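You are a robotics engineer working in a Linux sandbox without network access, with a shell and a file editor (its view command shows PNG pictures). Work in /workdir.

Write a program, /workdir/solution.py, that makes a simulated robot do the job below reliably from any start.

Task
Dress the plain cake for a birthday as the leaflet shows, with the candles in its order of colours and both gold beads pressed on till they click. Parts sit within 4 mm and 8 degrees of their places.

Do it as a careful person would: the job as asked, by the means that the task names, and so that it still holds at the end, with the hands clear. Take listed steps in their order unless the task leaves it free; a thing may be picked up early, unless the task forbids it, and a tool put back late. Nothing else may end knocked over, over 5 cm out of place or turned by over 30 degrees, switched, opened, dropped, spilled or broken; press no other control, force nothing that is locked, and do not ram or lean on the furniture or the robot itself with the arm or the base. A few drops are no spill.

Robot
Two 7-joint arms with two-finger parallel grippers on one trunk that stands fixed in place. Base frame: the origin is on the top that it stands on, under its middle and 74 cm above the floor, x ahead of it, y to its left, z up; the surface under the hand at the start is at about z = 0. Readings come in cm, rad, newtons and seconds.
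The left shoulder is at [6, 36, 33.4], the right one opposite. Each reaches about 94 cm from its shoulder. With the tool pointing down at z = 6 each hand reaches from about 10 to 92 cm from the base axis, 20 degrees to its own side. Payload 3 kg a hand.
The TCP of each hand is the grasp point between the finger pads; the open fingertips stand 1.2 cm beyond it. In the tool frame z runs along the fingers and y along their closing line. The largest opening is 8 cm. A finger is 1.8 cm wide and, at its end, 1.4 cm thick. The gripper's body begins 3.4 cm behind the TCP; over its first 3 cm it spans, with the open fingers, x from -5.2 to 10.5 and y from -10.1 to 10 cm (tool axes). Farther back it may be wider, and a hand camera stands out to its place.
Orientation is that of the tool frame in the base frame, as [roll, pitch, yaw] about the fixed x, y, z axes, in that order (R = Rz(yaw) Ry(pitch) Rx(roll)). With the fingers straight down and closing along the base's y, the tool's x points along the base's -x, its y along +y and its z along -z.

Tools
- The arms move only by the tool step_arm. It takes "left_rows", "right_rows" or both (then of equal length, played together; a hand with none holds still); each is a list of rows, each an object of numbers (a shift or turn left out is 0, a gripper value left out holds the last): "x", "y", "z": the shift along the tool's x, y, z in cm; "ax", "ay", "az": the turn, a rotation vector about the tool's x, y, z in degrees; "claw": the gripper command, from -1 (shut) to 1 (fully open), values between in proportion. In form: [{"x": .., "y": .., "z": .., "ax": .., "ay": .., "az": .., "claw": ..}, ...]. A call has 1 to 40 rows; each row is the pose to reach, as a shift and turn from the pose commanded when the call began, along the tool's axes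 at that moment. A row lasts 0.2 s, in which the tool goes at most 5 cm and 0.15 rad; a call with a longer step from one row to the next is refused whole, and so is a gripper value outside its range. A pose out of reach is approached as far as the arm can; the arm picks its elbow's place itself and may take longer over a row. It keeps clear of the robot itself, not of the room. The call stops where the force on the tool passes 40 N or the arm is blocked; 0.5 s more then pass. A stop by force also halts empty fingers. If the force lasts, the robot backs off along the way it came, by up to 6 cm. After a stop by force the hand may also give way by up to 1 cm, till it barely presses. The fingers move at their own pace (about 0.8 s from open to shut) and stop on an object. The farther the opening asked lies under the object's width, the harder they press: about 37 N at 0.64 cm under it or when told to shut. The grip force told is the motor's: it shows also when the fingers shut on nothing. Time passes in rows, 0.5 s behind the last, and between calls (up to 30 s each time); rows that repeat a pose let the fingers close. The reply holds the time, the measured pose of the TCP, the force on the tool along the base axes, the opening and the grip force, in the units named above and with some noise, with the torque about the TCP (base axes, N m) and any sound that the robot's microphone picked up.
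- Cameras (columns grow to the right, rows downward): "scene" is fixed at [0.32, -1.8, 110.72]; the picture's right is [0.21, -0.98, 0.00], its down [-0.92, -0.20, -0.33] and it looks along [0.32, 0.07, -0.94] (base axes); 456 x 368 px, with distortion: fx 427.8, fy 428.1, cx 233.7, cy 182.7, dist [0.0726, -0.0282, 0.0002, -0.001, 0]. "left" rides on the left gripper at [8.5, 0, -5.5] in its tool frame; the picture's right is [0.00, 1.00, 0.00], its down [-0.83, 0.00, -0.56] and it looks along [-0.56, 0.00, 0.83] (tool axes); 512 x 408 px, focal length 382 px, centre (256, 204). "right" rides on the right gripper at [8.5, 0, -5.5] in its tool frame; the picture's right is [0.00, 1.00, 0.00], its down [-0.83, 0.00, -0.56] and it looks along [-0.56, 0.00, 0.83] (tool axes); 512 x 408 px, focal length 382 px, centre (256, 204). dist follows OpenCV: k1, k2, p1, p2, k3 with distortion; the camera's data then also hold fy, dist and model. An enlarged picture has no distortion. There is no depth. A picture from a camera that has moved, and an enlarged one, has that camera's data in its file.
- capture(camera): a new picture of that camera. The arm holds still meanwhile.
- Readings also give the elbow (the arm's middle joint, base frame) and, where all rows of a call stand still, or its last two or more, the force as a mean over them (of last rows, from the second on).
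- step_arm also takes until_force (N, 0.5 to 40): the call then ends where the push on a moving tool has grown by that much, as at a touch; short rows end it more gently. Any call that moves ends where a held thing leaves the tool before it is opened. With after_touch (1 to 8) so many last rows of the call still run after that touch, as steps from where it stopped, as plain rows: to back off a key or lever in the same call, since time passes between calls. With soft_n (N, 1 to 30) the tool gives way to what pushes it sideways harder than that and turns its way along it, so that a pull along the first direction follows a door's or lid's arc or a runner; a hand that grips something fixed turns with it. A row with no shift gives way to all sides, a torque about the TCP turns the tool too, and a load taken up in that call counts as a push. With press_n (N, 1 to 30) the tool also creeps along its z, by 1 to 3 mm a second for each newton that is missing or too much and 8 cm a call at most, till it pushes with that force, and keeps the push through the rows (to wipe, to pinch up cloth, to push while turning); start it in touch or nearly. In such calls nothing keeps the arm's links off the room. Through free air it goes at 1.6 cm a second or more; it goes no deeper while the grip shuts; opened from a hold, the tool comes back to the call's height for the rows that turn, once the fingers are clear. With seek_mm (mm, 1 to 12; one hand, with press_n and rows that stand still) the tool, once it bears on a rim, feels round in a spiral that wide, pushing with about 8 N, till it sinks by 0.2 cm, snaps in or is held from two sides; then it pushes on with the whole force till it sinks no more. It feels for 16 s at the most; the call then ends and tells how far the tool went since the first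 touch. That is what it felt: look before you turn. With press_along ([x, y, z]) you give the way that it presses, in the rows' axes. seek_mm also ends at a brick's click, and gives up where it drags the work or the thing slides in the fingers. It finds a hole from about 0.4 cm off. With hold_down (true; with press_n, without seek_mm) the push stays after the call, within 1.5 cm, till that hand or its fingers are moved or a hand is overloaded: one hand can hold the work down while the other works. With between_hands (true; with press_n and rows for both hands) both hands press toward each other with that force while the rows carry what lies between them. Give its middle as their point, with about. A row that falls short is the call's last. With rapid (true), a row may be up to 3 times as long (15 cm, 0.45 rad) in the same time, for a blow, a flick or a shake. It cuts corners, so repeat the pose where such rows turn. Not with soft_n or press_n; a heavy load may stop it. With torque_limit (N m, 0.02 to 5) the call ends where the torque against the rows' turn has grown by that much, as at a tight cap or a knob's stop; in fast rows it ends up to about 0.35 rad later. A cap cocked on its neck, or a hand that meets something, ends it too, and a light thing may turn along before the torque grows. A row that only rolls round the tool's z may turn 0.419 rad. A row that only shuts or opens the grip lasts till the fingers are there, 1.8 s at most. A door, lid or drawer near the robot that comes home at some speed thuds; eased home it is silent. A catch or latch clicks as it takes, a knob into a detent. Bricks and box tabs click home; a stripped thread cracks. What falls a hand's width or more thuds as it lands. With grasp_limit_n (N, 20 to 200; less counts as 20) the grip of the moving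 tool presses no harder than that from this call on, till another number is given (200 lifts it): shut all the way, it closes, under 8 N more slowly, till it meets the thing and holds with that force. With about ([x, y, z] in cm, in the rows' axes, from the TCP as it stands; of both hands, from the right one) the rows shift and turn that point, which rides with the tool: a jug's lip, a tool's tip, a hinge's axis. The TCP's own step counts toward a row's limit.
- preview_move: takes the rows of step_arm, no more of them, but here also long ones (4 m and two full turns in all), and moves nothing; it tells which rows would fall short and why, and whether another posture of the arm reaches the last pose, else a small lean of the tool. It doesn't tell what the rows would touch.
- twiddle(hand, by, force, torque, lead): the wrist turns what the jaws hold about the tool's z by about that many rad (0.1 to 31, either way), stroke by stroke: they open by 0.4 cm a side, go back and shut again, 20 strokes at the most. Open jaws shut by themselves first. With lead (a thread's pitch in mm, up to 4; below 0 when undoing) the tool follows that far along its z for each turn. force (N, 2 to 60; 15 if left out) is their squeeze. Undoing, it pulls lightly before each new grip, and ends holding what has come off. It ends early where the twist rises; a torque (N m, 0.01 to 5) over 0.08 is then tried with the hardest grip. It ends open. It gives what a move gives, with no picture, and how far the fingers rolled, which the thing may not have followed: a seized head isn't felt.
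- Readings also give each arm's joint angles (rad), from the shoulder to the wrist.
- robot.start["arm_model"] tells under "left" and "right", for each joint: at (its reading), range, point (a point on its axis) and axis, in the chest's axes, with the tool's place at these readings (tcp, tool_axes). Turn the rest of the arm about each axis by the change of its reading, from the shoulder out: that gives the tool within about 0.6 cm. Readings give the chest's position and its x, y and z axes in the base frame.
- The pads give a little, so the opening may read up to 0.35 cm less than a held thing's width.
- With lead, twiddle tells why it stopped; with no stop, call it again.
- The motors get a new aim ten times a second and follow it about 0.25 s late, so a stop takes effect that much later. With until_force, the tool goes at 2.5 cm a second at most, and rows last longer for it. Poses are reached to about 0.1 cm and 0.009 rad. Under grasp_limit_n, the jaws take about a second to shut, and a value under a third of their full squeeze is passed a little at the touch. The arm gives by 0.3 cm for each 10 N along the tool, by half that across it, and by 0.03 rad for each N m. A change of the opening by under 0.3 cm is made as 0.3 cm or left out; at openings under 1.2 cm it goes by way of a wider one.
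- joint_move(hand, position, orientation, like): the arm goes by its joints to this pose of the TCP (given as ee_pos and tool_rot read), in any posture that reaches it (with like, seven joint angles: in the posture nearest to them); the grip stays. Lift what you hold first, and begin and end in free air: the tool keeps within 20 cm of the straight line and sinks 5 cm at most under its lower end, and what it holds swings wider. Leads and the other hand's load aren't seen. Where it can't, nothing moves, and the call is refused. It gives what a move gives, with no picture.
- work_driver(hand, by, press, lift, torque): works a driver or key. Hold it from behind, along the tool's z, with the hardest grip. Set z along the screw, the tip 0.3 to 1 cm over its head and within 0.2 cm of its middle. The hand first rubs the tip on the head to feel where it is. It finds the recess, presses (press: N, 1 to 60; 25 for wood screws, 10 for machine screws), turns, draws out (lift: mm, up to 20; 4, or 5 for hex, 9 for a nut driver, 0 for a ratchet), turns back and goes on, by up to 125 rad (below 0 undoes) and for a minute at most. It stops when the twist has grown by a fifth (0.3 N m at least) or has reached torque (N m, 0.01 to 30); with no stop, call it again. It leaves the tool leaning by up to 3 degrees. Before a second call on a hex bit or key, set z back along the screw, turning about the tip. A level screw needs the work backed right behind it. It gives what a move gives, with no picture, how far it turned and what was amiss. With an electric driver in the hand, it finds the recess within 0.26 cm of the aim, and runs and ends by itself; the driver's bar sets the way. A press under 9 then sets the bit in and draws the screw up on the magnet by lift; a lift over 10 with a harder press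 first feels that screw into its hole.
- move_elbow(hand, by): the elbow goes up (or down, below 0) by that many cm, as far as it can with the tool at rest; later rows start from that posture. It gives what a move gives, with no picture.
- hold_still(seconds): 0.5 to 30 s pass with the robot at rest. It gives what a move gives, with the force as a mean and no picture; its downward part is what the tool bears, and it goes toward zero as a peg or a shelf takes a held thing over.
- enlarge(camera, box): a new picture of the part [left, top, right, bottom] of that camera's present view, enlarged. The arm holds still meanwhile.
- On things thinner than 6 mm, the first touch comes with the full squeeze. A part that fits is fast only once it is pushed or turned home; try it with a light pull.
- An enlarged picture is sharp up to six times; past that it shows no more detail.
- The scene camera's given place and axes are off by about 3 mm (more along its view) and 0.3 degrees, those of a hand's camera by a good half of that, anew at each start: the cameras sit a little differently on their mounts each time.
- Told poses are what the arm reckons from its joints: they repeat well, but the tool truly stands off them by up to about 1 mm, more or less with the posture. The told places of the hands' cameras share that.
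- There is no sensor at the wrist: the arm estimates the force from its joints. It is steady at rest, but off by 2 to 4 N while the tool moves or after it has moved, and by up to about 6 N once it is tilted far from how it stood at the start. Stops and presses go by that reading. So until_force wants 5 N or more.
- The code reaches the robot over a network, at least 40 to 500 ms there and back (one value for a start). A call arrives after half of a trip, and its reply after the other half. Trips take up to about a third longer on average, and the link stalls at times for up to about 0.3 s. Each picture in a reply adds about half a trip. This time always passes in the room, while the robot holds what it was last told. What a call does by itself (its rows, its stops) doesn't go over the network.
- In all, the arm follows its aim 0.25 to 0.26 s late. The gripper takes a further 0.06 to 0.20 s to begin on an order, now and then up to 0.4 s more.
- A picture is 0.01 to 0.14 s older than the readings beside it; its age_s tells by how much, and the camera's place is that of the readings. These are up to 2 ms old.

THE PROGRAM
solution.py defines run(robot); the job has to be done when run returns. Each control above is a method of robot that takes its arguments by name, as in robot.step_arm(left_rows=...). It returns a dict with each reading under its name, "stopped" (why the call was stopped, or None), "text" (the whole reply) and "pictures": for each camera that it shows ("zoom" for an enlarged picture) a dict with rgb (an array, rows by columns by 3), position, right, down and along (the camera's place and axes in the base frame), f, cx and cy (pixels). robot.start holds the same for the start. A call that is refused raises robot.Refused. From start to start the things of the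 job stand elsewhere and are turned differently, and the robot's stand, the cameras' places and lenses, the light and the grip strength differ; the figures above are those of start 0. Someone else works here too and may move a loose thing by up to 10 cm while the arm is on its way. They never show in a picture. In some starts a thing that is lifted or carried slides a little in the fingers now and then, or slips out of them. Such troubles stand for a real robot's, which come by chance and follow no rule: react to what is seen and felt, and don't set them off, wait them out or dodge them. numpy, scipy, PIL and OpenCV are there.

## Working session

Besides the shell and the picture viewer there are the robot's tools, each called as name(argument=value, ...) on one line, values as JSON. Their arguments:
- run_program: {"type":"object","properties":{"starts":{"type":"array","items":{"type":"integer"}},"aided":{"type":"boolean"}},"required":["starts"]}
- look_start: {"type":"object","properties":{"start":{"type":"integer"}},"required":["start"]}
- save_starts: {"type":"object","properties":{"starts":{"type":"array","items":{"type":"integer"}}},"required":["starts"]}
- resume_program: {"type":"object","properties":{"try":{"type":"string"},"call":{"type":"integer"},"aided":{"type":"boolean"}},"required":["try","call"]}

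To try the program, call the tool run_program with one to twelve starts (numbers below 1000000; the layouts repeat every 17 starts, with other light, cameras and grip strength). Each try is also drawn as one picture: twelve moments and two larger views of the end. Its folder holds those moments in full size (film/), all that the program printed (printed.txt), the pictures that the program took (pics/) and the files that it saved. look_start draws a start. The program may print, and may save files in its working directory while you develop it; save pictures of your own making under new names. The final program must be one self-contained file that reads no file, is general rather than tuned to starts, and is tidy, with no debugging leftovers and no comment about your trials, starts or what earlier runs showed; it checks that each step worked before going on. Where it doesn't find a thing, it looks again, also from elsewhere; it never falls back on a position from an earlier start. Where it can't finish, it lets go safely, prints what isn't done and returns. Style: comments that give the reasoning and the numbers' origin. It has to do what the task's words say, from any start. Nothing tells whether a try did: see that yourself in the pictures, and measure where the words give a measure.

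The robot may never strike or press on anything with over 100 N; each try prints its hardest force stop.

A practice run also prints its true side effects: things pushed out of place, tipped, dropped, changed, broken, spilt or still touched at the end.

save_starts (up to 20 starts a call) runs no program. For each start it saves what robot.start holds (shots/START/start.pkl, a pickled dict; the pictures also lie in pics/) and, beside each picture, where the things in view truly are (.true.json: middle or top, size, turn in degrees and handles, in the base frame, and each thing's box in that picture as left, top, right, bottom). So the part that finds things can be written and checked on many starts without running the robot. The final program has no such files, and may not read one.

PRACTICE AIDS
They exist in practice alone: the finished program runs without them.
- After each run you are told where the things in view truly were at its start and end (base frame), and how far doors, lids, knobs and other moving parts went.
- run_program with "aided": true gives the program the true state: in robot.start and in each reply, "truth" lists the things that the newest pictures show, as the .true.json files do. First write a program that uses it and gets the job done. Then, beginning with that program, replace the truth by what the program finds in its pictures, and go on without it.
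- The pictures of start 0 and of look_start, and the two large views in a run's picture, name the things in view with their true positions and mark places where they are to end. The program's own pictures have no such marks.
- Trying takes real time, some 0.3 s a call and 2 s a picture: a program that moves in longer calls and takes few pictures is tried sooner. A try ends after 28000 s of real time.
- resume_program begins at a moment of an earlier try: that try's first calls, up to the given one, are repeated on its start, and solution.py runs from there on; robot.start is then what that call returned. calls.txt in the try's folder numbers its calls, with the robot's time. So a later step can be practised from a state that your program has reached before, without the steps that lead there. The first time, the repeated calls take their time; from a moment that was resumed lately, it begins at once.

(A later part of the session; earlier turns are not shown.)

```bash
cd /workdir; cat src/p3_body.py src/p4_parts.py
```

```text
# ---------------------------------------------------------------- the robot's body
# The links and ranges are those of robot.start["arm_model"], written for the right arm with all joints at zero.
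# The left arm is the same with its four rolling joints counted the other way round.

SHOULDER = {'left': np.array([6, 36, 33.39]), 'right': np.array([6, -36, 33.39])}
SENSE = {'left': np.array([-1, 1, -1, 1, -1, 1, -1]), 'right': np.ones(7)}
UPPER_ARM, FOREARM, WRIST = np.array([[8.25, 0, 31.6], [-8.25, 0, 38.4], [-8.8, 0, 20.7]])
# Joint 4 stops short of the stretched arm, and joints 3 and 5 short of postures that twist the arm into itself.
LOWEST, HIGHEST = np.array([[-2.862, -1.728, -1.5, 0.6, -2.4, -0.576, -3.648],
                            [2.862, 1.728, 1.5, 3.037, 2.4, 3.124, 2.077]])
# Balls (x, y, z, radius) that enclose the three links, each from its first joint.
LINK_BALLS = [np.array(balls, float) for balls in (
    [(0, 0, 23, 7), (4, 0, 28, 7.5)],
    [(0, 0, 0, 9), (-8.25, 0, 10, 7), (-8.25, 0, 19, 7), (-8.25, 0, 28, 7.5)],
    [(0, 5, 0, 7), (0, -5, 0, 7), (-8.8, 0, -1, 6), (-8.8, 0, 5, 5.5)])]

# The hand as boxes in the tool frame, mirrored in y: lowest corner, highest corner, whether it moves with the
# finger (then y counts from the pad), and the margin kept round it, which grows with the distance from the TCP.
HAND = np.array([
    (-0.9, 0, -0.9, 0.9, 1.45, 1.2, 1, 0),          # fingertip, with the pad as its inner face
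    (-1.05, 0.75, -3.5, 1.05, 2.65, -0.6, 1, 0.1),  # finger
    (-2.4, 0, -5, 2.4, 10.2, -3.4, 0, 0.3),         # body, in three slices
    (-2.8, 0, -7, 2.8, 10.2, -5, 0, 0.3),
    (-3.2, 0, -10.5, 3.2, 10.2, -7, 0, 0.3),
    (-5.2, 0, -7.9, -3.1, 1.65, -4.3, 0, 0.2),      # box on its back
    (2.4, 0, -10, 8, 1.2, -5.5, 0, 0.4),            # camera's stalk
    (7.4, 0, -8.2, 10.7, 1.3, -4.6, 0, 0.4),        # camera
    (-4.6, 0, -17, 4.6, 9.5, -10.5, 0, 0.8)])       # last link
PAD_LOW, PAD_HIGH = HAND[0, [0, 2]], HAND[0, [3, 5]]

# The hand's camera as told (x right, y down, z ahead), and the slope of half its picture's height.
CAMERA_LEAN = np.arctan2(0.5625, 0.8268)
MOUNT = pose((8.51, 0, -5.555), turn_y(-CAMERA_LEAN) @ turn_z(np.pi / 2))
HALF_VIEW = np.array([256, 204]) / 382


def tool_rotation(yaw, pitch):
    """Fingers down, closing line level. At yaw 0 the camera is on the robot's side; pitch lowers the camera."""
    return turn_z(yaw) @ turn_y(np.pi - np.asarray(pitch))


def hand_outline():
    """Points along the edges of the hand's boxes: rows of x, y, z, the finger's side (or 0) and the margin."""
    rows = []
    for box in HAND:
        ends = corners(box[:3] if box[6] else box[:3] - EY * box[4], box[3:6])
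        lines = [along_line(a, b, 0.7 if box[6] else 2.2) for a, b in itertools.combinations(ends, 2)
                 if np.count_nonzero(a != b) == 1]
        points = np.unique(np.vstack(lines), axis=0)
        rows += [[x, y * side, z, box[6] * side, box[7]] for x, y, z in points for side in (1, -1)[:1 + int(box[6])]]
    return np.array(rows, np.float32)


HAND_OUTLINE = hand_outline()
FINGERTIPS = HAND_OUTLINE[:, 4] == 0


def hand_boxes(opening):
    boxes = []
    for box in HAND:
        if box[6]:
            low, high = box[:3] + EY * opening / 2, box[3:6] + EY * opening / 2
            boxes += [(low, high), (low - EY * (low[1] + high[1]), high - EY * (low[1] + high[1]))]
        else:
            boxes.append((box[:3] - EY * box[4], box[3:6]))
    return boxes


def room_to_hand(points, openings, boxes=HAND):
    """How far points (... x n x 3, in the tool frame) are from the hand and its margins."""
    x, y, z = np.moveaxis(points, -1, 0)
    room = np.full(x.shape, np.inf, x.dtype)
    for box in boxes.astype(x.dtype):
        gaps = (np.maximum(np.maximum(box[i] - v, v - box[i + 3]), 0)
                for i, v in enumerate((x, np.abs(y) - box[6] * openings / 2, z)))
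        room = np.minimum(room, np.sqrt(sum(gap * gap for gap in gaps)) - box[7])
    return room


def moved_balls(T, balls):
    centres = apply(T, balls[:, :3])
    return np.concatenate([centres, np.broadcast_to(balls[:, 3:], centres.shape[:-1] + (1,))], -1)


def forward(side, joints):
    """The tool's poses and the balls round the arm at these joint angles."""
    q = np.moveaxis(joints * SENSE[side], -1, 0)
    upper = pose(SHOULDER[side], turn_z(q[0]) @ turn_y(q[1]) @ turn_z(q[2]))
    fore = upper @ pose(UPPER_ARM, turn_y(q[3]))
    wrist = fore @ pose(FOREARM, turn_z(q[4]) @ turn_y(q[5]))
    balls = np.concatenate([moved_balls(T, b) for T, b in zip((upper, fore, wrist), LINK_BALLS)], -2)
    return wrist @ pose(WRIST, turn_z(q[6])), balls


def postures(side, tools, count):
    """For each tool pose, joint angles that reach it and their costs (inf where there are none).

    The arm has one joint to spare, so the last one is stepped through count values and the rest follow in closed form.
    """
    q7 = np.linspace(LOWEST[6], HIGHEST[6], count) * SENSE[side][6]
    R6 = tools[..., None, :3, :3] @ turn_z(-q7)
    to_wrist = tools[..., None, :3, 3] - R6 @ WRIST - SHOULDER[side]
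    seen = np.einsum('...ij,...i->...j', R6, to_wrist)
    a, b, span = norm(UPPER_ARM), norm(FOREARM), norm(to_wrist, axis=-1)
    with np.errstate(invalid='ignore'):
        q4 = np.arccos((span ** 2 - a * a - b * b) / (2 * a * b)) + np.arcsin(8.25 / a) + np.arcsin(8.25 / b)
        folded = turn_y(-q4) @ UPPER_ARM + FOREARM
        roll = np.arcsin(-seen[..., 1] / folded[..., 0])
    found = []
    for q5 in (roll, np.copysign(np.pi, roll) - roll):
        q6 = np.arctan2(folded[..., 0] * np.cos(q5), folded[..., 2]) - np.arctan2(seen[..., 0], seen[..., 2])
        R3 = R6 @ turn_y(-q6) @ turn_z(-q5) @ turn_y(-q4)
        way = np.where(R3[..., 2, 0] < 0, 1, -1)
        q1, q3 = (np.arctan2(way * y, way * x) for y, x in ((R3[..., 1, 2], R3[..., 0, 2]),
                                                            (R3[..., 2, 1], -R3[..., 2, 0])))
        q2 = way * np.arccos(np.clip(R3[..., 2, 2], -1, 1))
        q = np.stack([q1, q2, q3, q4, q5, (q6 + 1.8) % (2 * np.pi) - 1.8, q7 + 0 * q1], -1) * SENSE[side]
        spare = np.minimum(q - LOWEST, HIGHEST - q)
        # Far from the stops, little twisted, the elbow high and the wrist well off the shoulder.
        cost = (0.06 / np.maximum(spare, 0.01)).sum(-1) + 0.08 * (q1 ** 2 + q3 ** 2 + q5 ** 2)
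        cost += 0.02 * (a - R3[..., 2, :] @ UPPER_ARM) + 0.1 * np.maximum(28 - span, 0)
        found.append((q, np.where((spare > 0.08).all(-1) & (span > 22), cost, np.inf)))
    return np.concatenate([q for q, _ in found], -2), np.concatenate([cost for _, cost in found], -1)


def posture_costs(side, tools):
    """The cost of the best posture for each tool pose; nearly equal poses are worked out once."""
    keys = np.round(tools[:, :3].reshape(-1, 12) / np.tile([0.05, 0.05, 0.05, 3], 3))
    _, first, index = np.unique(keys, axis=0, return_index=True, return_inverse=True)
    return postures(side, tools[first], 48)[1].min(-1)[index.ravel()]


def posture_near(side, tool, joints):
    """The posture for a tool pose that lies nearest to these joint angles, or None."""
    q, cost = postures(side, tool, 300)
    q, cost = q[np.isfinite(cost)], cost[np.isfinite(cost)]
    return q[np.argmin(norm(q - joints, axis=1) + 0.1 * cost)] if len(q) else None


class Prism:
    """A box with rounded upright edges; with the full radius, a cylinder."""

    def __init__(self, T, low, high, radius=0.0):
        self.middle = T @ pose(np.add(low, high) / 2)
        self.back = inverse(self.middle).astype(np.float32)
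        self.half, self.radius = np.subtract(high, low).astype(np.float32) / 2, radius
        ends = apply(T, corners(low, high))
        self.low, self.high = ends.min(0), ends.max(0)

    def distance(self, points):
        beyond = np.abs(points @ self.back[:3, :3].T + self.back[:3, 3]) - self.half
        beside = np.hypot(*np.maximum(beyond[:, :2].T + self.radius, 0)) - self.radius
        return np.hypot(np.maximum(beside, 0), np.maximum(beyond[:, 2], 0))


class World:
    """What is in the way: the table (z = 0), prisms and balls. Rooms are told up to a cap."""

    def __init__(self, prisms=(), balls=()):
        self.prisms, self.balls = list(prisms), np.reshape(balls, (-1, 4))

    def __add__(self, other):
        return World(self.prisms + other.prisms, np.vstack([self.balls, other.balls]))

    def room_to_prisms(self, points, cap):
        flat = points.reshape(-1, 3)
        room, low, high = np.minimum(flat[:, 2], cap), flat.min(0) - cap, flat.max(0) + cap
        for prism in self.prisms:
            if (prism.low < high).all() and (prism.high > low).all():
                near = np.flatnonzero(flat[:, 2] < prism.high[2] + cap)
                room[near] = np.minimum(room[near], prism.distance(flat[near]))
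        return room.reshape(points.shape[:-1])

    def room(self, points, cap):
        """How far points are from everything."""
        to_balls = norm(points[..., None, :] - self.balls[:, :3], axis=-1) - self.balls[:, 3]
        return np.minimum(self.room_to_prisms(points, cap), to_balls.min(-1, initial=cap))

    def ball_room(self, balls, cap):
        return (self.room(balls[..., :3], cap + balls[..., 3].max()) - balls[..., 3]).min(-1)

    def hand_room(self, tools, openings, cap):
        """For each tool pose: the room between fingertips and surfaces, and that everywhere else."""
        tools, rooms = tools.astype(np.float32), np.zeros((2, len(tools)))
        openings = np.broadcast_to(openings, len(tools)).astype(np.float32)[:, None]
        heights = tools[:, 2, :3] @ HAND_OUTLINE[:, :3].T + tools[:, 2, 3:]
        heights += tools[:, 2, 1:2] * openings / 2 * HAND_OUTLINE[:, 3]
        above = np.flatnonzero(heights.min(1) > 0)
        for i in np.array_split(above, len(above) // 200 + 1) if len(above) else ():
            points = apply(tools[i], HAND_OUTLINE[:, :3])
            points += (tools[i, :3, 1] * openings[i] / 2)[:, None] * HAND_OUTLINE[:, 3:4]
            room = self.room_to_prisms(points, cap + 1) - HAND_OUTLINE[:, 4]
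            gaps = np.maximum(points.min((0, 1)) - self.balls[:, :3], self.balls[:, :3] - points.max((0, 1)))
            balls = self.balls[gaps.max(1) < self.balls[:, 3] + cap + 1].astype(np.float32)
            to_balls = room_to_hand(apply(inverse(tools[i]).astype(np.float32), balls[:, :3]), openings[i])
            rooms[0, i] = room[:, FINGERTIPS].min(1)
            rooms[1, i] = np.minimum(room[:, ~FINGERTIPS].min(1), (to_balls - balls[:, 3]).min(1, initial=cap))
        return np.minimum(rooms, cap)

    def in_sight(self, eye, point, beyond):
        """Whether the line from the eye is free up to that far before the point."""
        return self.room(along_line(point + unit(eye - point) * beyond, eye, 0.5), 1).min() > 0.2


def hand_world(tool, opening):
    return World([Prism(tool, low, high) for low, high in hand_boxes(opening)])


# ---------------------------------------------------------------- the things of the job
# All sizes are measured from the things. Each has z up and its origin under its middle, as it is to stand.

# Colours as (log red / green, log green / blue), which light and shade leave nearly unchanged.
TINTS = {'white': (0, 0), 'gold': (0.25, 0.9), 'pink': (0.45, -0.15), 'teal': (-0.45, 0.03), 'wood': (0.13, 0.21),
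         'red': (0.85, 0.07), 'yellow': (0.16, 0.97), 'green': (-0.75, 0.55), 'blue': (-0.57, -0.54),
         'purple': (0.31, -0.65)}
CANDLE_COLOURS = ('red', 'yellow', 'green', 'blue', 'purple')


def cake_top(filled=()):
    """The pink rings round the cake's holes; where a holder covers one, the rim of its cup, which is as wide."""
    return Shape((0, 0, CAKE_TOP), 0.08, 0.15, circles=[((*hole, 9.1 if hole in filled else 7.52), radius)
                                                        for hole in POLE_HOLES + HOLDER_HOLES for radius in (0.83, 0.52)])


def rectangle(x0, x1, y0, y1, z):
    return [(x0, y0, z), (x1, y0, z), (x1, y1, z), (x0, y1, z), (x0, y0, z)]


POLE_PROFILE = [
    (0, 0, 0, 0), (0.1, 0, 0.5, 0), (0.3, 0.6, 0, 0), (0.3, 2.3, 0.3, 0), (0.75, 2.3, 0.6, 0), (0.75, 2.6, 0.6, 0),
    (0.3, 2.6, 0.3, 0), (0.3, 9.5, 0.3, 0), (0.65, 9.5, 0.6, 0), (0.65, 10.8, 0.6, 0), (0.3, 10.8, 0.3, 0),
    (0.3, 14.88, 0.3, 0), (0.18, 15, 0.5, 0), (0, 15, 0, 0)]
SLEEVE_PROFILE = [(0.36, 0, 1, 0), (0.65, 0, 0.7, 0), (0.65, 3, 0.7, 0), (0.36, 3, 1, 0), (0.36, 0, 1, 0)]
BEAD_PROFILE = [
    (0, 0.9, 0, 0), (0.325, 0.9, 0, 0), (0.325, 0, 2, 0), (0.586, 0, 0, 0), (0.8, 0.25, 0, 0), (0.84, 0.77, 0, 0),
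    (0.83, 1.19, 0, 0), (0.61, 1.55, 0, 0), (0.2, 1.69, 0, 0), (0, 1.7, 0, 0)]
HOLDER_PROFILE = [
    (0, 0, 0, 0), (0.075, 0, 0.5, 0), (0.24, 0.55, 0, 0), (0.24, 2.11, 0.4, 0), (0.93, 2.11, 0, 0.03),
    (1.03, 2.11, 0.6, 0.03), (1.03, 2.41, 0.6, 0.03), (0.93, 2.41, 0, 0), (0.82, 2.41, 0.4, 0), (0.82, 3.7, 0.7, 0),
    (0.52, 3.7, 1, 0), (0.52, 2.41, 0, 0), (0, 2.41, 0, 0)]
CANDLE_PROFILE = [
    (0, 0, 0, 0), (0.4, 0, 0.5, 0.02), (0.47, 0.1, 0, 0.03), (0.47, 5.8, 0, 0.02), (0.1, 6.5, 0, 0),
    (0.06, 6.5, 0, 0), (0.06, 7.2, 0, 0), (0, 7.2, 0, 0)]

# The cake's y points from the arc of holders to the banner. The holders' holes run from left to right.
CAKE_TOP = 7.5
POLE_HOLES = [(-6, 3.6), (6, 3.6)]
HOLDER_HOLES = [(6.2 * np.sin(a * DEG), -6.2 * np.cos(a * DEG)) for a in (-74, -37, 0, 37, 74)]
CAKE_BULK = Shape((0, 0, 3.75), 1, 1, [Lathe([(0, 0, 0, 0), (9.2, 0, 0, 0), (9.2, 7.5, 0, 0), (0, 7.5, 0, 0)])])
# The piped rosettes round its rim.
RIM_RADIUS = 8.55
ROSETTES = np.array([(RIM_RADIUS * np.cos(a), RIM_RADIUS * np.sin(a), 7.7, 0.7) for a in np.arange(0, 360, 5) * DEG])

# The blue tray with the tea towel is no part of the job, but parts may lie hard by it.
TRAY_HALF, TRAY_TOP, TOWEL_TOP = np.array([8.45, 7.5]), 4.0, 4.8
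TRAY = Shape((0, 0, TRAY_TOP), 0.2, 0.3, [Block((*-TRAY_HALF + 0.3, 0), (*TRAY_HALF - 0.3, TRAY_TOP))], rough=0.05,
             chains=[[(*(TRAY_HALF - inset) * (x, y), TRAY_TOP) for inset in insets] for x, y in ((1, 1), (-1, -1))
                     for insets in ([(0, 1), (0, 2 * TRAY_HALF[1] - 1)], [(1, 0), (2 * TRAY_HALF[0] - 1, 0)])])

# The leaflet's sheet, from the middle of its lower edge: A3, with the frames of eight panels, leaning back.
LEAFLET = Shape((0, 15, 0), 0.3, 0.5, rough=0.04, chains=[
    rectangle(-21, 21, 0, 29.7, 0), rectangle(-20, 20, 0.75, 26.75, 0), [(-20, 13.7, 0), (20, 13.7, 0)],
    *([(x, 0.75, 0), (x, 26.75, 0)] for x in (-10, 0, 10))])
LEAFLET_LEAN = 60 * DEG
# The middles of the five candles, from left to right, in its picture of the finished cake.
DRAWN_CANDLES = np.array([(2.64, 7.9, 0), (3.16, 6.9, 0), (4.4, 6.5, 0), (5.92, 6.5, 0), (7.12, 7.1, 0)])


class Grip(NamedTuple):
    """A way to hold a part, or a stack of them."""
    held: np.ndarray        # the part's pose in the tool frame
    width: np.ndarray       # the opening that the part leaves
    opening: np.ndarray     # the opening to come and go with
    cost: np.ndarray
    rough: np.ndarray       # whether the part may shift as the fingers shut, so that it can only be laid down again

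    def at(self, index):
        return Grip(*(field[index] for field in self))


def side_grips(half_thickness, low, high):
    """Grips across a part, between two heights of it, with its axis at any angle in the plane of the pads.

    The pads have to lie on a good length of that stretch, and keep 1.5 mm off anything thicker beside it.
    """
    middle = (low + high) / 2
    half = float(half_thickness(0.0, middle))
    plane = np.stack(np.meshgrid(np.arange(-3, 3.01, 0.1), np.arange(-4, 4, 0.05)), -1).reshape(-1, 2)
    bulges = plane[half_thickness(plane[:, 0], plane[:, 1] + middle) > half + 0.03]
    stretch = np.outer(np.arange(low, high, 0.04) - middle, (0, 1))
    offsets = np.stack(np.meshgrid(np.arange(-9, 10) * 0.1, np.arange(-3, 19) * 0.1), -1).reshape(-1, 1, 2)
    for angle in np.arange(0, 360, 10) * DEG:
        R = turn_y(angle)[::2, ::2]
        near, line = bulges @ R.T + offsets, stretch @ R.T + offsets
        fouled = ((np.abs(near[..., 0]) < PAD_HIGH[0] + 0.15) & (near[..., 1] < PAD_HIGH[1] + 0.15)).any(1)
        inset = np.minimum(line - PAD_LOW, PAD_HIGH - line).min(2)
        length, inset = 0.04 * (inset > 0.1).sum(1), inset.max(1)
        costs = 0.6 / np.clip(length, 0.1, 1.6) + 0.2 / np.clip(inset, 0.1, 0.8) + 0.05 * np.abs(offsets[:, 0, 0])
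        costs[fouled | (length < 0.45) | (inset < 0.3)] = np.inf
        # The best offset, and ever shallower ones for where the table or a neighbour stops the fingertips early.
        outward = offsets[:, 0] @ np.array([(-0.7, 0.7), (0, 1), (0.5, 0.87)]).T
        for best in {np.argmin(costs - weight * way) for way in outward.T for weight in (0, 0.4, 1.2, 5)}:
            if np.isfinite(costs[best]):
                x, z = offsets[best, 0]
                yield Grip(pose((x, 0, z), turn_y(angle)) @ pose(-EZ * middle), 2 * half,
                           2 * half + 1.1, costs[best], False)


def lathe_skin(lathe):
    """Points on the surface, 3 mm apart along the profile."""
    profile = np.stack([lathe.r, lathe.z], 1)
    r, z = np.vstack([along_line(a, b, 0.3)[1:] for a, b in zip(profile, profile[1:])]).T
    return (turn_z(np.arange(12) * np.pi / 6)[:, None] @ np.stack([r, 0 * r, z], 1)[..., None]).reshape(-1, 3) + lathe.at


def lathe_balls(lathe):
    heights = along_line(lathe.low[2], lathe.high[2], 0.4)
    radii = lathe.radius_at(heights[:, None] + np.linspace(-0.2, 0.2, 9)).max(1)
    heights = np.clip(heights, lathe.low[2] + 0.7 * radii, lathe.high[2] - 0.7 * radii)
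    return np.column_stack([np.outer(heights, EZ) + lathe.at, radii])


class Kind:
    """A sort of round part.

    rests are the tilts (degrees) at which it stays put when loose, the handiest first, and leans those at which
    it may be propped; stretches are the (lowest, highest) heights to grip it at; the part goes entry cm deep
    into or over what takes it; squeeze is in N; showy lists the places, from its centre, that may catch the eye.
    """
    spins = pose(rotation=turn_z(np.arange(0, 360, 10) * DEG))
    round = True

    def __init__(self, name, colours, shape, rests, leans, stretches, entry, squeeze=25, showy=()):
        self.name, self.colours, self.shape, self.stretches = name, colours, shape, stretches
        self.rests, self.leans, self.entry, self.squeeze = rests, leans, entry, squeeze
        self.showy = np.array([(0, 0, 0), *showy], float)
        self.balls, self.skin = self.make_hull()

    def make_hull(self):
        return lathe_balls(self.shape.solids[0]), lathe_skin(self.shape.solids[0])

    def make_grips(self):
        def half_thickness(aside, height):
            return np.sqrt(np.maximum(self.shape.solids[0].radius_at(height) ** 2 - aside ** 2, 0))
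        return [grip for stretch in self.stretches for grip in side_grips(half_thickness, *stretch)]

    def grips(self):
        """All grips in which the part keeps off the gripper's body."""
        grips = Grip(*map(np.array, zip(*self.make_grips())))
        room = room_to_hand(apply(grips.held, self.balls[:, :3]), 0, HAND[2:]) - self.balls[:, 3]
        return grips.at(room.min(1) > 0.2)

    def between_pads(self, held, margin=0.0):
        """The least and greatest y of what lies between the pads, widened by a margin, of a part held so."""
        x, y, z = np.moveaxis(apply(held.astype(np.float32), self.skin.astype(np.float32)), -1, 0)
        inside = (np.abs(x) < PAD_HIGH[0] + margin) & (z < PAD_HIGH[1] + margin)
        return np.where(inside, y, 9).min(-1), np.where(inside, y, -9).max(-1)

    def centred(self, held):
        """Where the fingers push a part to as they shut."""
        return shifted(held, -EY * np.mean(self.between_pads(held)))

    def rough_grips(self, T, count):
        """Grips drawn at random, from any side and also off the fingers' middle, for a part in a tight spot."""
        draw = np.random.default_rng(count).uniform
        roll, aside = 30 * DEG * draw(-1, 1, count) ** 3, 3 * draw(-1, 1, count) ** 3
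        R = tool_rotation(draw(0, 2 * np.pi, count), draw(-45, 25, count) * DEG)
        R = R @ Rotation.from_rotvec(np.outer(roll, EX)).as_matrix()
        cores = self.cores()[draw(0, len(self.cores()), count).astype(int)]
        offsets = np.stack([draw(-0.55, 0.55, count), aside, draw(0.1, 0.85, count)], 1)
        held = pose(offsets, np.swapaxes(R, 1, 2)) @ pose(-apply(T, cores)) @ T
        (low, high), opening = self.between_pads(held), 2 * np.abs(self.between_pads(held, 0.25)).max(0) + 0.7
        cost = 2 * (high - low) / (high - low).min() + np.abs(low + high) + 2 * np.abs(roll) + norm(offsets[:, ::2], axis=1)
        grips = Grip(held, high - low, np.maximum(opening, 1.3), cost, np.ones(count, bool))
        return grips.at((opening < 7.9) & (high - low < 4))

    def cores(self):
        """Points on the axis that a rough grip has to enclose."""
        return np.outer(np.mean(self.stretches, 1), EZ)

    def resting(self, place, azimuth, tilt):
        return self.standing_on(place, turn_z(azimuth) @ (turn_y(tilt) if self.round else turn(EX * tilt)))

    def standing_on(self, place, R):
        """The pose, turned so, with its centre over a place and its lowest point on it."""
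        return pose(place - R @ self.shape.centre * (1, 1, 0) - EZ * (self.skin @ R[2]).min(), R)

    def squared(self, T):
        """A round part's pose, spun about its axis so that its y is level."""
        if not self.round:
            return T
        return pose(T[:3, 3], turn_z(np.arctan2(T[1, 2], T[0, 2])) @ turn_y(angle_between(T[:3, 2], EZ)))


class BannerKind(Kind):
    """Two sleeves, 12 cm apart along x, and a web between them."""
    spins = pose(rotation=turn_z(np.array([0, np.pi])))
    round = False

    def make_hull(self):
        sleeves = self.shape.solids[:2]
        web = np.array([(x, 0, z, 0.25) for x in np.linspace(-5, 5, 15) for z in (0.3, 1.5, 2.7)])
        faces = [(x, y, z) for x in np.linspace(-5.3, 5.3, 22) for y in (-0.15, 0.15) for z in np.linspace(0.1, 2.9, 6)]
        return np.vstack([*map(lathe_balls, sleeves), web]), np.vstack([*map(lathe_skin, sleeves), faces])

    def cores(self):
        return np.array([(x, 0, z) for x in (-6, 6) for z in (0.8, 1.5, 2.2)], float)

    def make_grips(self):
        def half_thickness(aside, height):
            return 0.15 + 0 * (aside + height)
        grips = [grip for stretch in self.stretches for grip in side_grips(half_thickness, *stretch)
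                 if abs(grip.held[2, 2]) > 0.7]
        # Lying flat, it is taken by a sleeve's ends: the web would buckle if squeezed edge to edge.
        for x, lean, tilt, depth in itertools.product((-6.3, 6.3), range(0, 360, 15), (-90, 90), (0.5, 0.7, 0.85)):
            held = pose(EZ * depth, turn_y(lean * DEG) @ turn(EX * tilt * DEG)) @ pose((-x, 0, -1.5))
            grips.append(Grip(held, 3, 4, 1 + depth, False))
        return grips


POLE = Kind('pole', ['gold'], Shape((0, 0, 7.5), 0.08, 0.2, [Lathe(POLE_PROFILE)]),
            rests=[90], leans=[0, 80, 100], stretches=[(11.8, 14.8), (5, 8)], entry=2.3,
            showy=[(0, 0, 2.65), (0, 0, -5)])
BANNER = BannerKind('banner', ['pink'], Shape(
    (0, 0, 1.5), 0.1, 0.2, [Lathe(SLEEVE_PROFILE, (x, 0, 0)) for x in (-6, 6)] + [
        Block((-5.4, -0.15, 0.1), (5.4, 0.15, 2.9))],
    chains=[[(-5.35, y, z), (5.35, y, z)] for y in (-0.15, 0.15) for z in (0.1, 2.9)]),
    rests=[0, 90], leans=[15, 75], stretches=[(1.3, 2.9), (0.1, 1.7)], entry=4.2, showy=[(6, 0, 0)])
# The squeeze has to pass the 25 N that a push fit may take on to the bead.
BEAD = Kind('bead', ['gold'], Shape((0, 0, 0.85), 0.04, 0.08, [Lathe(BEAD_PROFILE)]),
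            rests=[0, 88, 124, 180], leans=[], stretches=[(0.3, 1.2)], entry=0.85, squeeze=37)
HOLDER = Kind('holder', ['white'], Shape((0, 0, 1.85), 0.07, 0.12, [Lathe(HOLDER_PROFILE)]),
              rests=[100, 180], leans=[0, 25, 50, 75, 125, 150], stretches=[(2.45, 3.7), (0.55, 2.1)], entry=2.11)
CANDLE = Kind('candle', CANDLE_COLOURS, Shape((0, 0, 3.6), 0.1, 0.15, [Lathe(CANDLE_PROFILE)]),
              rests=[90], leans=[0, 70, 110], stretches=[(3.6, 5.8), (0.3, 2.5)], entry=1.3)


class Board:
    """One of the two boards that the parts come on: its racks (their middles in y) and what stands in them."""
    PLATE = (-12.5, -12, 0), (12.5, 12, 0.8)

    def __init__(self, racks, kind, slots, holes=(), pegs=()):
        self.kind, self.slots = kind, np.array(slots, float)
        self.racks = [((-11, y - 1.5, 0.8), (11, y + 1.5, 3.2)) for y in racks]
        self.pegs = np.reshape([(x, y, z, 0.35) for x, y in pegs for z in (1, 1.5, 2)], (-1, 4))
        blocks = [Block(*rack) for rack in self.racks]
        outlines = [rectangle(low[0], high[0], low[1], high[1], high[2]) for low, high in [self.PLATE] + self.racks]
        self.shape = Shape((0, 0, 0.8), 0.25, 0.4, blocks, outlines, [((x, y, 3.2), 0.33) for x, y in holes])


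BOARDS = (Board([7], POLE, [(x, 7, 0.9) for x in (-5, 5)], pegs=[(-6, -1), (6, -1)]),
          Board([4, -6], CANDLE, [(4.4 * k, 4, 0.8) for k in range(-2, 3)], [(4.4 * k, -6) for k in range(-2, 3)]))
```

```bash
cd /workdir; cat src/p5_arm.py src/p6_scene.py
```

```text
# ---------------------------------------------------------------- one arm

# Edges of the fully open finger on the +y side that its camera sees, in the tool frame.
FINGER_EDGES = [np.array(chain) for chain in (
    [(0.73, 5.48, 1.05), (0.73, 5.01, 1.05), (0.58, 4, 1.14), (0.26, 4, 1.16)],
    [(-0.2, 4, 1.16), (-0.52, 4.01, 1.16), (-0.72, 4, 1.05), (-0.87, 4, 0.82), (-0.89, 4, 0.5)],
    [(-0.88, 4, 0.05), (-0.88, 4.01, -0.59)],
    [(0.87, 4.94, 0.81), (0.88, 4.94, -0.57)],
    [(0.88, 5.42, 0.78), (0.87, 5.44, -0.34)])]
FINGERS = Shape((0, 0, 0), 0.06, 0.08, chains=FINGER_EDGES + [chain * (1, -1, 1) for chain in FINGER_EDGES])


class Arm:
    """One arm with its gripper and camera."""

    def __init__(self, robot, side):
        self.robot, self.side = robot, side
        self.part = self.grip = self.held = None     # what it carries, how, and its estimate in the tool frame
        self.setbacks = 0                            # steps that have failed in this grip
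        self.mount, self.finger_views = MOUNT, []
        self.read(robot.start)
        self.plain = self.view_of(robot.start['pictures'][side])
        self.calibrate(self.plain)

    def read(self, reply):
        def reading(name):
            return np.array(reply[f'{self.side}_{name}'], float)
        self.tool = pose(reading('ee_pos'), Rotation.from_euler('xyz', reading('tool_rot')).as_matrix())
        self.joints, self.force, self.opening = reading('joint angles'), reading('wrist_force'), reading('gripper_width')
        return reply

    def call(self, control, **arguments):
        try:
            return self.read(control(**arguments))
        except self.robot.Refused as refusal:
            raise Trouble(f'the {self.side} arm refused: {refusal}') from refusal

    def rest(self):
        return self.call(self.robot.hold_still, seconds=0.5)

    def swing(self, joints):
        """To these joint angles, through free air."""
        tool = forward(self.side, joints)[0]
        reply = self.call(self.robot.joint_move, hand=self.side, position=tool[:3, 3].tolist(), like=joints.tolist(),
                          orientation=Rotation.from_matrix(tool[:3, :3]).as_euler('xyz').tolist())
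        if reply['stopped']:
            raise Trouble(f"the {self.side} arm stopped: {reply['stopped']}")

    def glide(self, target, step=2.0, guard=None):
        """Straight to a pose, step cm a row, stopping at guard N. Returns the reply.

        The rows count from the commanded pose but are worked out from the measured one, so the arm's lag cancels.
        """
        change = inverse(self.tool) @ target
        move = np.concatenate([change[:3, 3], Rotation.from_matrix(change[:3, :3]).as_rotvec() / DEG])
        count = int(np.clip(np.ceil(max(norm(move[:3]) / step, norm(move[3:]) / 4)), 1, 39))
        rows = [dict(zip(('x', 'y', 'z', 'ax', 'ay', 'az'), (move * min(i / count, 1)).tolist()))
                for i in range(1, count + 2)]
        limit = {'until_force': guard} if guard else {}
        return self.call(self.robot.step_arm, **{f'{self.side}_rows': rows}, **limit)

    def reach(self, target, step=2.0, guard=10):
        """The same, where nothing should be in the way."""
        reply = self.glide(target, step, guard)
        if reply['stopped'] or norm(self.tool[:3, 3] - target[:3, 3]) > 0.3:
            raise Trouble(f"the {self.side} hand fell short: {reply['stopped']}")

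    def rise(self, height):
        self.glide(shifted(self.tool, EZ * height), 1.0)

    def withdraw(self, stance):
        """Back to free air by the planned way, from wherever on that way the hand is."""
        below = stance.tool[2, 3] + stance.rise - self.tool[2, 3]
        if below > 0:
            self.rise(below)
        self.glide(shifted(self.tool, stance.away * max(1 + min(below, 0) / (stance.away[2] + 1e-9), 0)))

    def open_to(self, opening):
        if abs(opening - self.opening) > 0.15:
            self.call(self.robot.step_arm, **{f'{self.side}_rows': [{'claw': float(opening) / 4 - 1}] * 2})

    def shut_on(self, part, grip):
        """Shuts the fingers and tells by their opening whether they hold the part as planned."""
        self.call(self.robot.step_arm, **{f'{self.side}_rows': [{'claw': -1.0}] * 3}, grasp_limit_n=part.kind.squeeze)
        if grip.rough:
            grip = grip._replace(held=part.kind.centred(grip.held), width=max(self.opening, 0.5))
        if abs(self.opening - grip.width) > min(0.25, grip.width / 2):
            raise Trouble(f'the fingers did not close on the {part.kind.name} as planned')
        # The pads leave it free only to shift between them and to turn about their closing line.
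        self.part, self.grip, self.setbacks = part, grip, 0
        self.held = Estimate.about(part.kind.shape, grip.held, (0.06, 0.02, 0.06), np.array([0.5, 3, 0.5]) * DEG,
                                   pivot=EZ * 0.3)

    def let_go(self, opening):
        """Opens the fingers and returns the part, placed where it was."""
        part, self.part = self.part, None
        part.estimate = self.held.moved(self.tool)
        self.open_to(opening)
        return part

    def has_lost(self):
        return self.part is not None and self.opening < self.grip.width / 2

    def load_balls(self):
        return moved_balls(self.held.T, self.part.kind.balls) if self.part else np.zeros((0, 4))

    def body(self):
        """The arm as something in the other arm's way."""
        balls = np.vstack([forward(self.side, self.joints)[1], moved_balls(self.tool, self.load_balls())])
        return hand_world(self.tool, self.opening) + World(balls=balls)

    def screen(self):
        return Shape((0, 0, -5), 1, 1, [Block(*box) for box in hand_boxes(self.opening)[:8]]), self.tool

    def view_of(self, picture):
        axes = Rotation.from_matrix(np.column_stack([picture[k] for k in ('right', 'down', 'along')])).as_matrix()
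        # The camera's told place is a steadier reading of the tool's than ee_pos.
        self.tool = pose(picture['position'], axes) @ inverse(MOUNT)
        return View(picture['rgb'], self.tool @ self.mount, picture['f'], (picture['cx'] - 0.5, picture['cy'] - 0.5),
                    [self.screen()])

    def picture(self, points=None, margin=0.0):
        """A new view; enlarged round the points, with that margin in cm, where this gains detail."""
        if points is not None:
            plain = View(self.plain.rgb, self.tool @ self.mount, self.plain.f, self.plain.middle)
            pixels, border = plain.project(points), margin * plain.pixels_per_cm(np.mean(points, 0))
            low, high = (np.clip(p, 0, plain.size) for p in (pixels.min(0) - border, pixels.max(0) + border))
            size = plain.size * max(((high - low) / plain.size).max(), 1 / 5)
            if size[0] < 0.8 * plain.size[0]:
                low = np.clip((low + high - size) / 2, 0, plain.size - size)
                box = np.round([*low, *(low + size)]).astype(int).tolist()
                return self.view_of(self.robot.enlarge(camera=self.side, box=box)['pictures']['zoom'])
        return self.view_of(self.robot.capture(camera=self.side)['pictures'][self.side])

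    def calibrate(self, view):
        """Finds how the camera sits on its mount from the open fingers in this and earlier plain views."""
        if self.opening < 7.9 or len(self.finger_views) >= 4:
            return
        own = View(view.rgb, MOUNT, view.f, view.middle)
        guesses = [Estimate.about(FINGERS, pose(MOUNT[:3, 3] * k), 0.15, 0.25 * DEG) for k in np.arange(-2, 3) * 0.02]
        fit = best_fits(guesses, own, 2)[0]
        if fit.support > 0.5:
            self.finger_views.append(own)
            self.mount = inverse(Estimate.about(FINGERS, fit.T, 0.15, 0.25 * DEG).fitted(self.finger_views).T) @ MOUNT


# ---------------------------------------------------------------- the scene

# The robot's two pedestals and shoulders, the scene camera's mast, and the wall behind the table.
FIXTURES = World(
    [Prism(pose((6, y, 0)), *box) for y in (36, -36) for box in (
        ((-16, -9.8, 0), (1, 9.8, 3)), ((-16, -7.4, 0), (7.4, 7.4, 10), 7.4), ((-6, -6, 0), (6, 6, 26), 6))]
    + [Prism(np.eye(4), *box) for box in (((-5.5, -5.5, 0), (5.5, 5.5, 9), 5.5), ((-11, -3, 7), (8.4, 3, 11.5)),
                                          ((-3, -3, 0), (3, 3, 115), 3), ((76, -150, 0), (90, 150, 150)))],
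    [(6, y, z, r) for y in (36, -36) for z, r in ((26, 8), (33.4, 10))])


def tints(rgb):
    logs = np.log(np.asarray(rgb, np.float32) + 6)
    return logs[..., :2] - logs[..., 1:]


def tint_at(view, points):
    """The median colour at those of the points that the view shows."""
    pixels = view.project(points)
    column, row = np.round(pixels[view.shows(pixels)]).astype(int).T
    return np.median(tints(view.rgb[row, column]), 0) if len(row) else np.array(TINTS['wood'])


def nearest_colour(tint, colours):
    return min(colours, key=lambda colour: norm(tint - TINTS[colour]))


def colour_mask(view, colour):
    """Pixels whose colour lies within 30 degrees of the named one's hue and is not washed out."""
    tint = tints(cv2.GaussianBlur(view.rgb, (0, 0), 0.8))
    along = tint @ unit(TINTS[colour])
    return (along > 0.14) & (along > np.cos(30 * DEG) * norm(tint, axis=2))


def patches(view, colour, height, gap):
    """The rectangles round large patches of a colour at a height, bridging gaps of so many cm: (pose, half sizes)."""
    mask = cv2.morphologyEx(colour_mask(view, colour).astype(np.uint8), cv2.MORPH_OPEN, np.ones((2, 2), np.uint8))
    count, labels = cv2.connectedComponents(cv2.dilate(mask, None, iterations=int(gap * view.f / view.eye[2] / 2)))
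    found = []
    for label in range(1, count):
        points = view.on_level(np.argwhere((labels == label) & (mask > 0))[:, ::-1], height)
        middle, size, angle = cv2.minAreaRect(points[:, :2].astype(np.float32))
        if max(size) > 12 and len(points) > 300:
            found.append((pose((*middle, 0), turn_z(angle * DEG)), np.array(size) / 2))
    return sorted(found, key=lambda patch: -patch[1].prod())


def rosette_ring(view):
    """Where a ring of pink as wide as the cake's rim shows best."""
    cell = 0.25
    x, y = np.meshgrid(*(np.arange(-40, 40, cell) + view.eye[i] for i in (0, 1)))
    pixels = view.project(np.stack([x, y, np.full_like(x, 8.0)], -1)).astype(np.float32)
    tint = tints(view.rgb)
    pink = cv2.remap(np.clip(tint[..., 0] - tint[..., 1], 0, 0.3), pixels, None, cv2.INTER_LINEAR)
    off_ring = np.abs(np.hypot(*np.mgrid[-44:45, -44:45]) * cell - RIM_RADIUS)
    ring, beside = off_ring < 0.4, (off_ring > 0.9) & (off_ring < 1.5)
    score = cv2.filter2D(pink, -1, ring / ring.sum() - beside / beside.sum())
    best = np.unravel_index(np.argmax(score), score.shape)
    return np.array([x[best], y[best], 0])


def standing_out(view, colour, scale):
    """How much more each place has of a colour than its surroundings; scale is in pixels per cm."""
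    near, around = cv2.GaussianBlur(view.rgb, (0, 0), 0.2 * scale), cv2.medianBlur(view.rgb, 2 * int(3 * scale) + 1)
    if colour == 'white':
        # On wood and on the boards alike, white shows in whichever channel the ground lacks most.
        gain = np.log((near.min(2) + 6.0) / (around.min(2) + 6.0))
        return np.minimum(gain, 3 * (norm(tints(around), axis=2) - norm(tints(near), axis=2)) + 0.1)
    near, around, hue = tints(near), tints(around), unit(TINTS[colour])
    return np.minimum((near - around) @ hue, 2 * near @ hue - norm(near, axis=2))


def reads_upright(view, banner):
    """Whether the banner's two words read the right way up: the gap between them is left of the middle."""
    side = np.sign(apply(inverse(banner.T), view.eye)[1])
    x, z = np.meshgrid(np.arange(-1.6, 1.61, 0.04), np.linspace(1.1, 1.9, 9))
    pixels = view.project(apply(banner.T, np.stack([-side * x, 0 * x + side * 0.15, z], -1))).astype(np.float32)
    ink = cv2.remap(view.rgb[..., 1].astype(np.float32), pixels, None, cv2.INTER_LINEAR).mean(0)
    ink = np.convolve(ink, np.ones(7) / 7, 'same')
    left, right = (ink[np.abs(x[0] - gap) < 0.3].min() for gap in (-0.95, 0.95))
    return left < right


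class Thing:
    """Something whose pose is followed from picture to picture."""

    def __init__(self, estimate):
        self.estimate, self.eye = estimate, np.zeros(3)

    def follow(self, view, screens, stray, least_support=0.4):
        """Updates the pose from a new view and tells whether the thing is there.

        The arm's own error changes with its posture, by up to a millimetre, so a view from elsewhere loosens what is
        known. stray holds the (shift, tilt) sigmas of a second guess, for a thing that has been nudged.
        """
        drift = 0.02 + 0.08 * min(norm(view.eye - self.eye) / 20, 1)
        guesses = [self.estimate.loosened(drift, drift * 3 * DEG).favoured(0.3),
                   self.estimate.loosened(*stray).favoured(0)]
        fit = best_fits(guesses, view, 2, screens)[0]
        if fit.support < least_support:
            return False
        self.estimate, self.eye = fit, view.eye
        return True


class Part(Thing):
    def __init__(self, kind, colour, estimate, racked=False):
        super().__init__(estimate)
        self.kind, self.colour, self.racked = kind, colour, racked
        self.place, self.failures = None, 0
        self.origin, self.crowded = estimate.T, True     # where it was picked up, and whether that was a tight spot

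    def balls(self):
        return moved_balls(self.estimate.T, self.kind.balls)


class Scene:
    """What is known of the things on the table. A part that is being carried is not among them."""

    def __init__(self):
        self.cake = self.leaflet = self.tray = None
        self.boards, self.parts = {}, []

    def world(self, without=None):
        prisms, balls = [], [part.balls() for part in self.parts if part is not without]
        if self.tray is not None:
            prisms += [Prism(self.tray, (*-TRAY_HALF + inset, 0), (*TRAY_HALF - inset, top), 1.2)
                       for inset, top in ((0, TRAY_TOP), (1, TOWEL_TOP))]
        if self.leaflet:
            prisms.append(Prism(self.leaflet.T, (-21.5, -1, -16), (21.5, 30.7, 0.3)))
        else:
            prisms.append(Prism(np.eye(4), (30, -70, 0), (76, 70, 27)))
        if self.cake:
            foot = pose(self.cake.estimate.centre * (1, 1, 0))
            prisms += [Prism(foot, (-r, -r, 0), (r, r, top), r) for r, top in ((9.4, CAKE_TOP), (11.8, 0.5))]
            balls.append(moved_balls(foot, ROSETTES))
        for board, T in self.boards.items():
            prisms += [Prism(T, *box) for box in [board.PLATE] + board.racks]
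            balls.append(moved_balls(T, board.pegs))
        return FIXTURES + World(prisms, np.vstack(balls + [np.zeros((0, 4))]))

    def screens(self, without=None):
        out = [(part.kind.shape, part.estimate.T) for part in self.parts if part is not without]
        out += [(board.shape, T) for board, T in self.boards.items()]
        out += [(TRAY, self.tray)] if self.tray is not None else []
        return out + ([(CAKE_BULK, self.cake.estimate.T)] if self.cake else [])

    def surface(self, place):
        """The point of the topmost surface at this x and y."""
        probe = place * (1, 1, 0) + np.outer(np.arange(0.05, 30, 0.1), EZ)
        return probe[np.argmax(self.world().room_to_prisms(probe, 1) > 0)] - 0.05 * EZ

    def grounded(self, part):
        """A part's pose, raised if the pictures put it a little into what it lies on."""
        T, world = part.estimate.T, self.world(without=part)
        lifts = np.arange(0, 0.5, 0.02)
        clear = world.room_to_prisms(apply(T, part.kind.skin) + lifts[:, None, None] * EZ, 1).min(1) > 0
        return T if part.racked else shifted(T, EZ * max(lifts[np.argmax(clear)] - 0.02, 0))

    def fit_cake(self, view, middle):
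        """Lays the pattern of holes over the cake at every turn. What is on the cake has moved with it."""
        seated = [part for part in self.parts if part.place]
        shape = cake_top([part.place.hole for part in seated if part.kind is HOLDER])
        guesses = [Estimate.about(shape, pose(middle, turn_z(yaw)), (0.25, 0.25, 0.1), (0.002, 0.002, 3 * DEG))
                   for yaw in np.arange(0, 360, 4) * DEG]
        fit = best_fits(guesses, view, 6)[0]
        if fit.support > 0.4:
            for part in seated:
                part.estimate = part.estimate.moved(fit.T @ inverse(self.cake.estimate.T)).loosened(0.1)
            self.cake = Thing(Estimate(cake_top(), fit.T, fit.spread))
        return fit.support > 0.4

    def fit_board(self, view, T):
        """Finds which board a patch is and how it is turned. Returns that board, or None."""
        fits = []
        for board, quarter in itertools.product(BOARDS, range(4)):
            guess = Estimate.about(board.shape, T @ pose(rotation=turn_z(quarter * np.pi / 2)), (0.4, 0.4, 0.05),
                                   (0.001, 0.001, 2 * DEG))
            fits.append((best_fits([guess], view, 1)[0], board))
        fit, board = max(fits, key=lambda entry: entry[0].evidence)
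        if fit.support < 0.45:
            return None
        self.boards[board] = fit.T
        return board

    def take_stock(self, view, board):
        """Notes what stands in a board's rack."""
        fit = Estimate.about(board.shape, self.boards[board], (0.15, 0.15, 0.05), (0.001, 0.001, DEG)).fitted([view])
        self.boards[board] = fit.T
        self.parts = [part for part in self.parts if not (part.racked and part.kind is board.kind)]
        for slot in apply(fit.T, board.slots):
            guess = Estimate.about(board.kind.shape, pose(slot), (0.1, 0.1, 0.05), (DEG, DEG, 0), pivot=slot + EZ)
            found = best_fits([guess], view, 1, self.screens())[0]
            tint = tint_at(view, apply(found.T, np.outer(np.linspace(4, 6, 9), EZ)))
            if found.support > 0.4 and nearest_colour(tint, TINTS) != 'teal':
                self.parts.append(Part(board.kind, nearest_colour(tint, board.kind.colours), found, racked=True))

    def fit_tray(self, view, T):
        guesses = [Estimate.about(TRAY, T @ pose(rotation=turn_z(yaw)), (0.3, 0.3, 0.05), (0.001, 0.001, 2 * DEG))
                   for yaw in (0, np.pi / 2)]
        self.tray = best_fits(guesses, view, 2)[0].T

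    def spots(self, view, colour):
        """Places that stand out in a colour and are not accounted for, the likeliest first."""
        scale = view.f / view.eye[2]
        score = standing_out(view, colour, scale).astype(np.float32)
        rows, columns = np.mgrid[:score.shape[0]:4, :score.shape[1]:4]
        ground = view.on_level(np.stack([columns, rows], -1).reshape(-1, 2), 2)
        covered = view.screens[0][0].hides(view.screens[0][1], ground, view.eye)
        tall = World([prism for prism in self.world().prisms if prism.high[2] > 3.5 and prism.half[2] != CAKE_TOP / 2])
        for share in np.linspace(0, 0.5, 12):
            covered |= tall.room_to_prisms(ground + share * (view.eye - ground), 1) < 0.5
        weight = np.where(covered, 0, 1.0)
        if self.cake:
            # The cake and its foil are full of gleams and pink, so they come last.
            for height in (0, 4, 8):
                level = view.eye + (ground - view.eye) * (view.eye[2] - height) / (view.eye[2] - 2)
                on_cake = norm((level - self.cake.estimate.centre)[:, :2], axis=1) < (9.6 if height else 12)
                weight[on_cake] = np.minimum(weight[on_cake], 0.3)
        score *= cv2.resize(weight.reshape(rows.shape), score.shape[::-1], interpolation=cv2.INTER_NEAREST)
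        while True:
            for ball in np.vstack([part.balls() for part in self.parts] + [np.zeros((0, 4))]):
                middle = np.round(view.project(ball[:3])).astype(int).tolist()
                cv2.circle(score, middle, int((ball[3] + 0.35) * view.pixels_per_cm(ball[:3])) + 1, 0, -1)
            peak = np.unravel_index(np.argmax(score), score.shape)
            if score[peak] < 0.07:
                return
            labels = cv2.connectedComponents(cv2.dilate((score > 0.4 * score[peak]).astype(np.uint8), None))[1]
            patch = labels == labels[peak]
            middle = np.array(cv2.minAreaRect(np.argwhere(patch)[:, ::-1].astype(np.float32))[0])
            score[cv2.dilate(patch.astype(np.uint8), None, iterations=2) > 0] = 0
            for height in (CAKE_TOP, 3.2, 0.8, 0):
                place = self.surface(view.on_level(middle, height + 1.3))
                if place[2] > height - 0.1:
                    yield place
                    break

    def identify(self, view, kind, place, without=None):
        """The poses in which a loose part near this place may lie, each unlike the others, the likeliest first."""
        guesses = []
        for tilt, showy in itertools.product(kind.rests + kind.leans, kind.showy):
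            count = np.clip(9 * kind.shape.reach * (np.sin(tilt * DEG) if kind.round else 1), 1, 60)
            for azimuth in np.linspace(0, 2 * np.pi, int(round(max(count, 18 * np.sin(tilt * DEG)))), endpoint=False):
                T = kind.resting(place, azimuth, tilt * DEG)
                T = shifted(T, -T[:3, :3] @ showy * (1, 1, 0))
                sway = np.array([1, 1, 0]) * (10 if tilt in kind.leans or kind is HOLDER else 3) + EZ * 8
                # An upright bead shows no hole, so it has fewer edges to speak for it.
                guesses.append(Estimate.about(kind.shape, T, (0.5, 0.5, 0.35), sway * DEG)
                               .favoured(1.0 if kind is BEAD and tilt == 0 else 0))
        rivals = []
        for fit in best_fits(guesses, view, 14, self.screens(without)):
            if all(angle_between(fit.T[:3, 2], rival.T[:3, 2]) > 15 * DEG for rival in rivals):
                rivals.append(fit)
        return rivals[:5]
```

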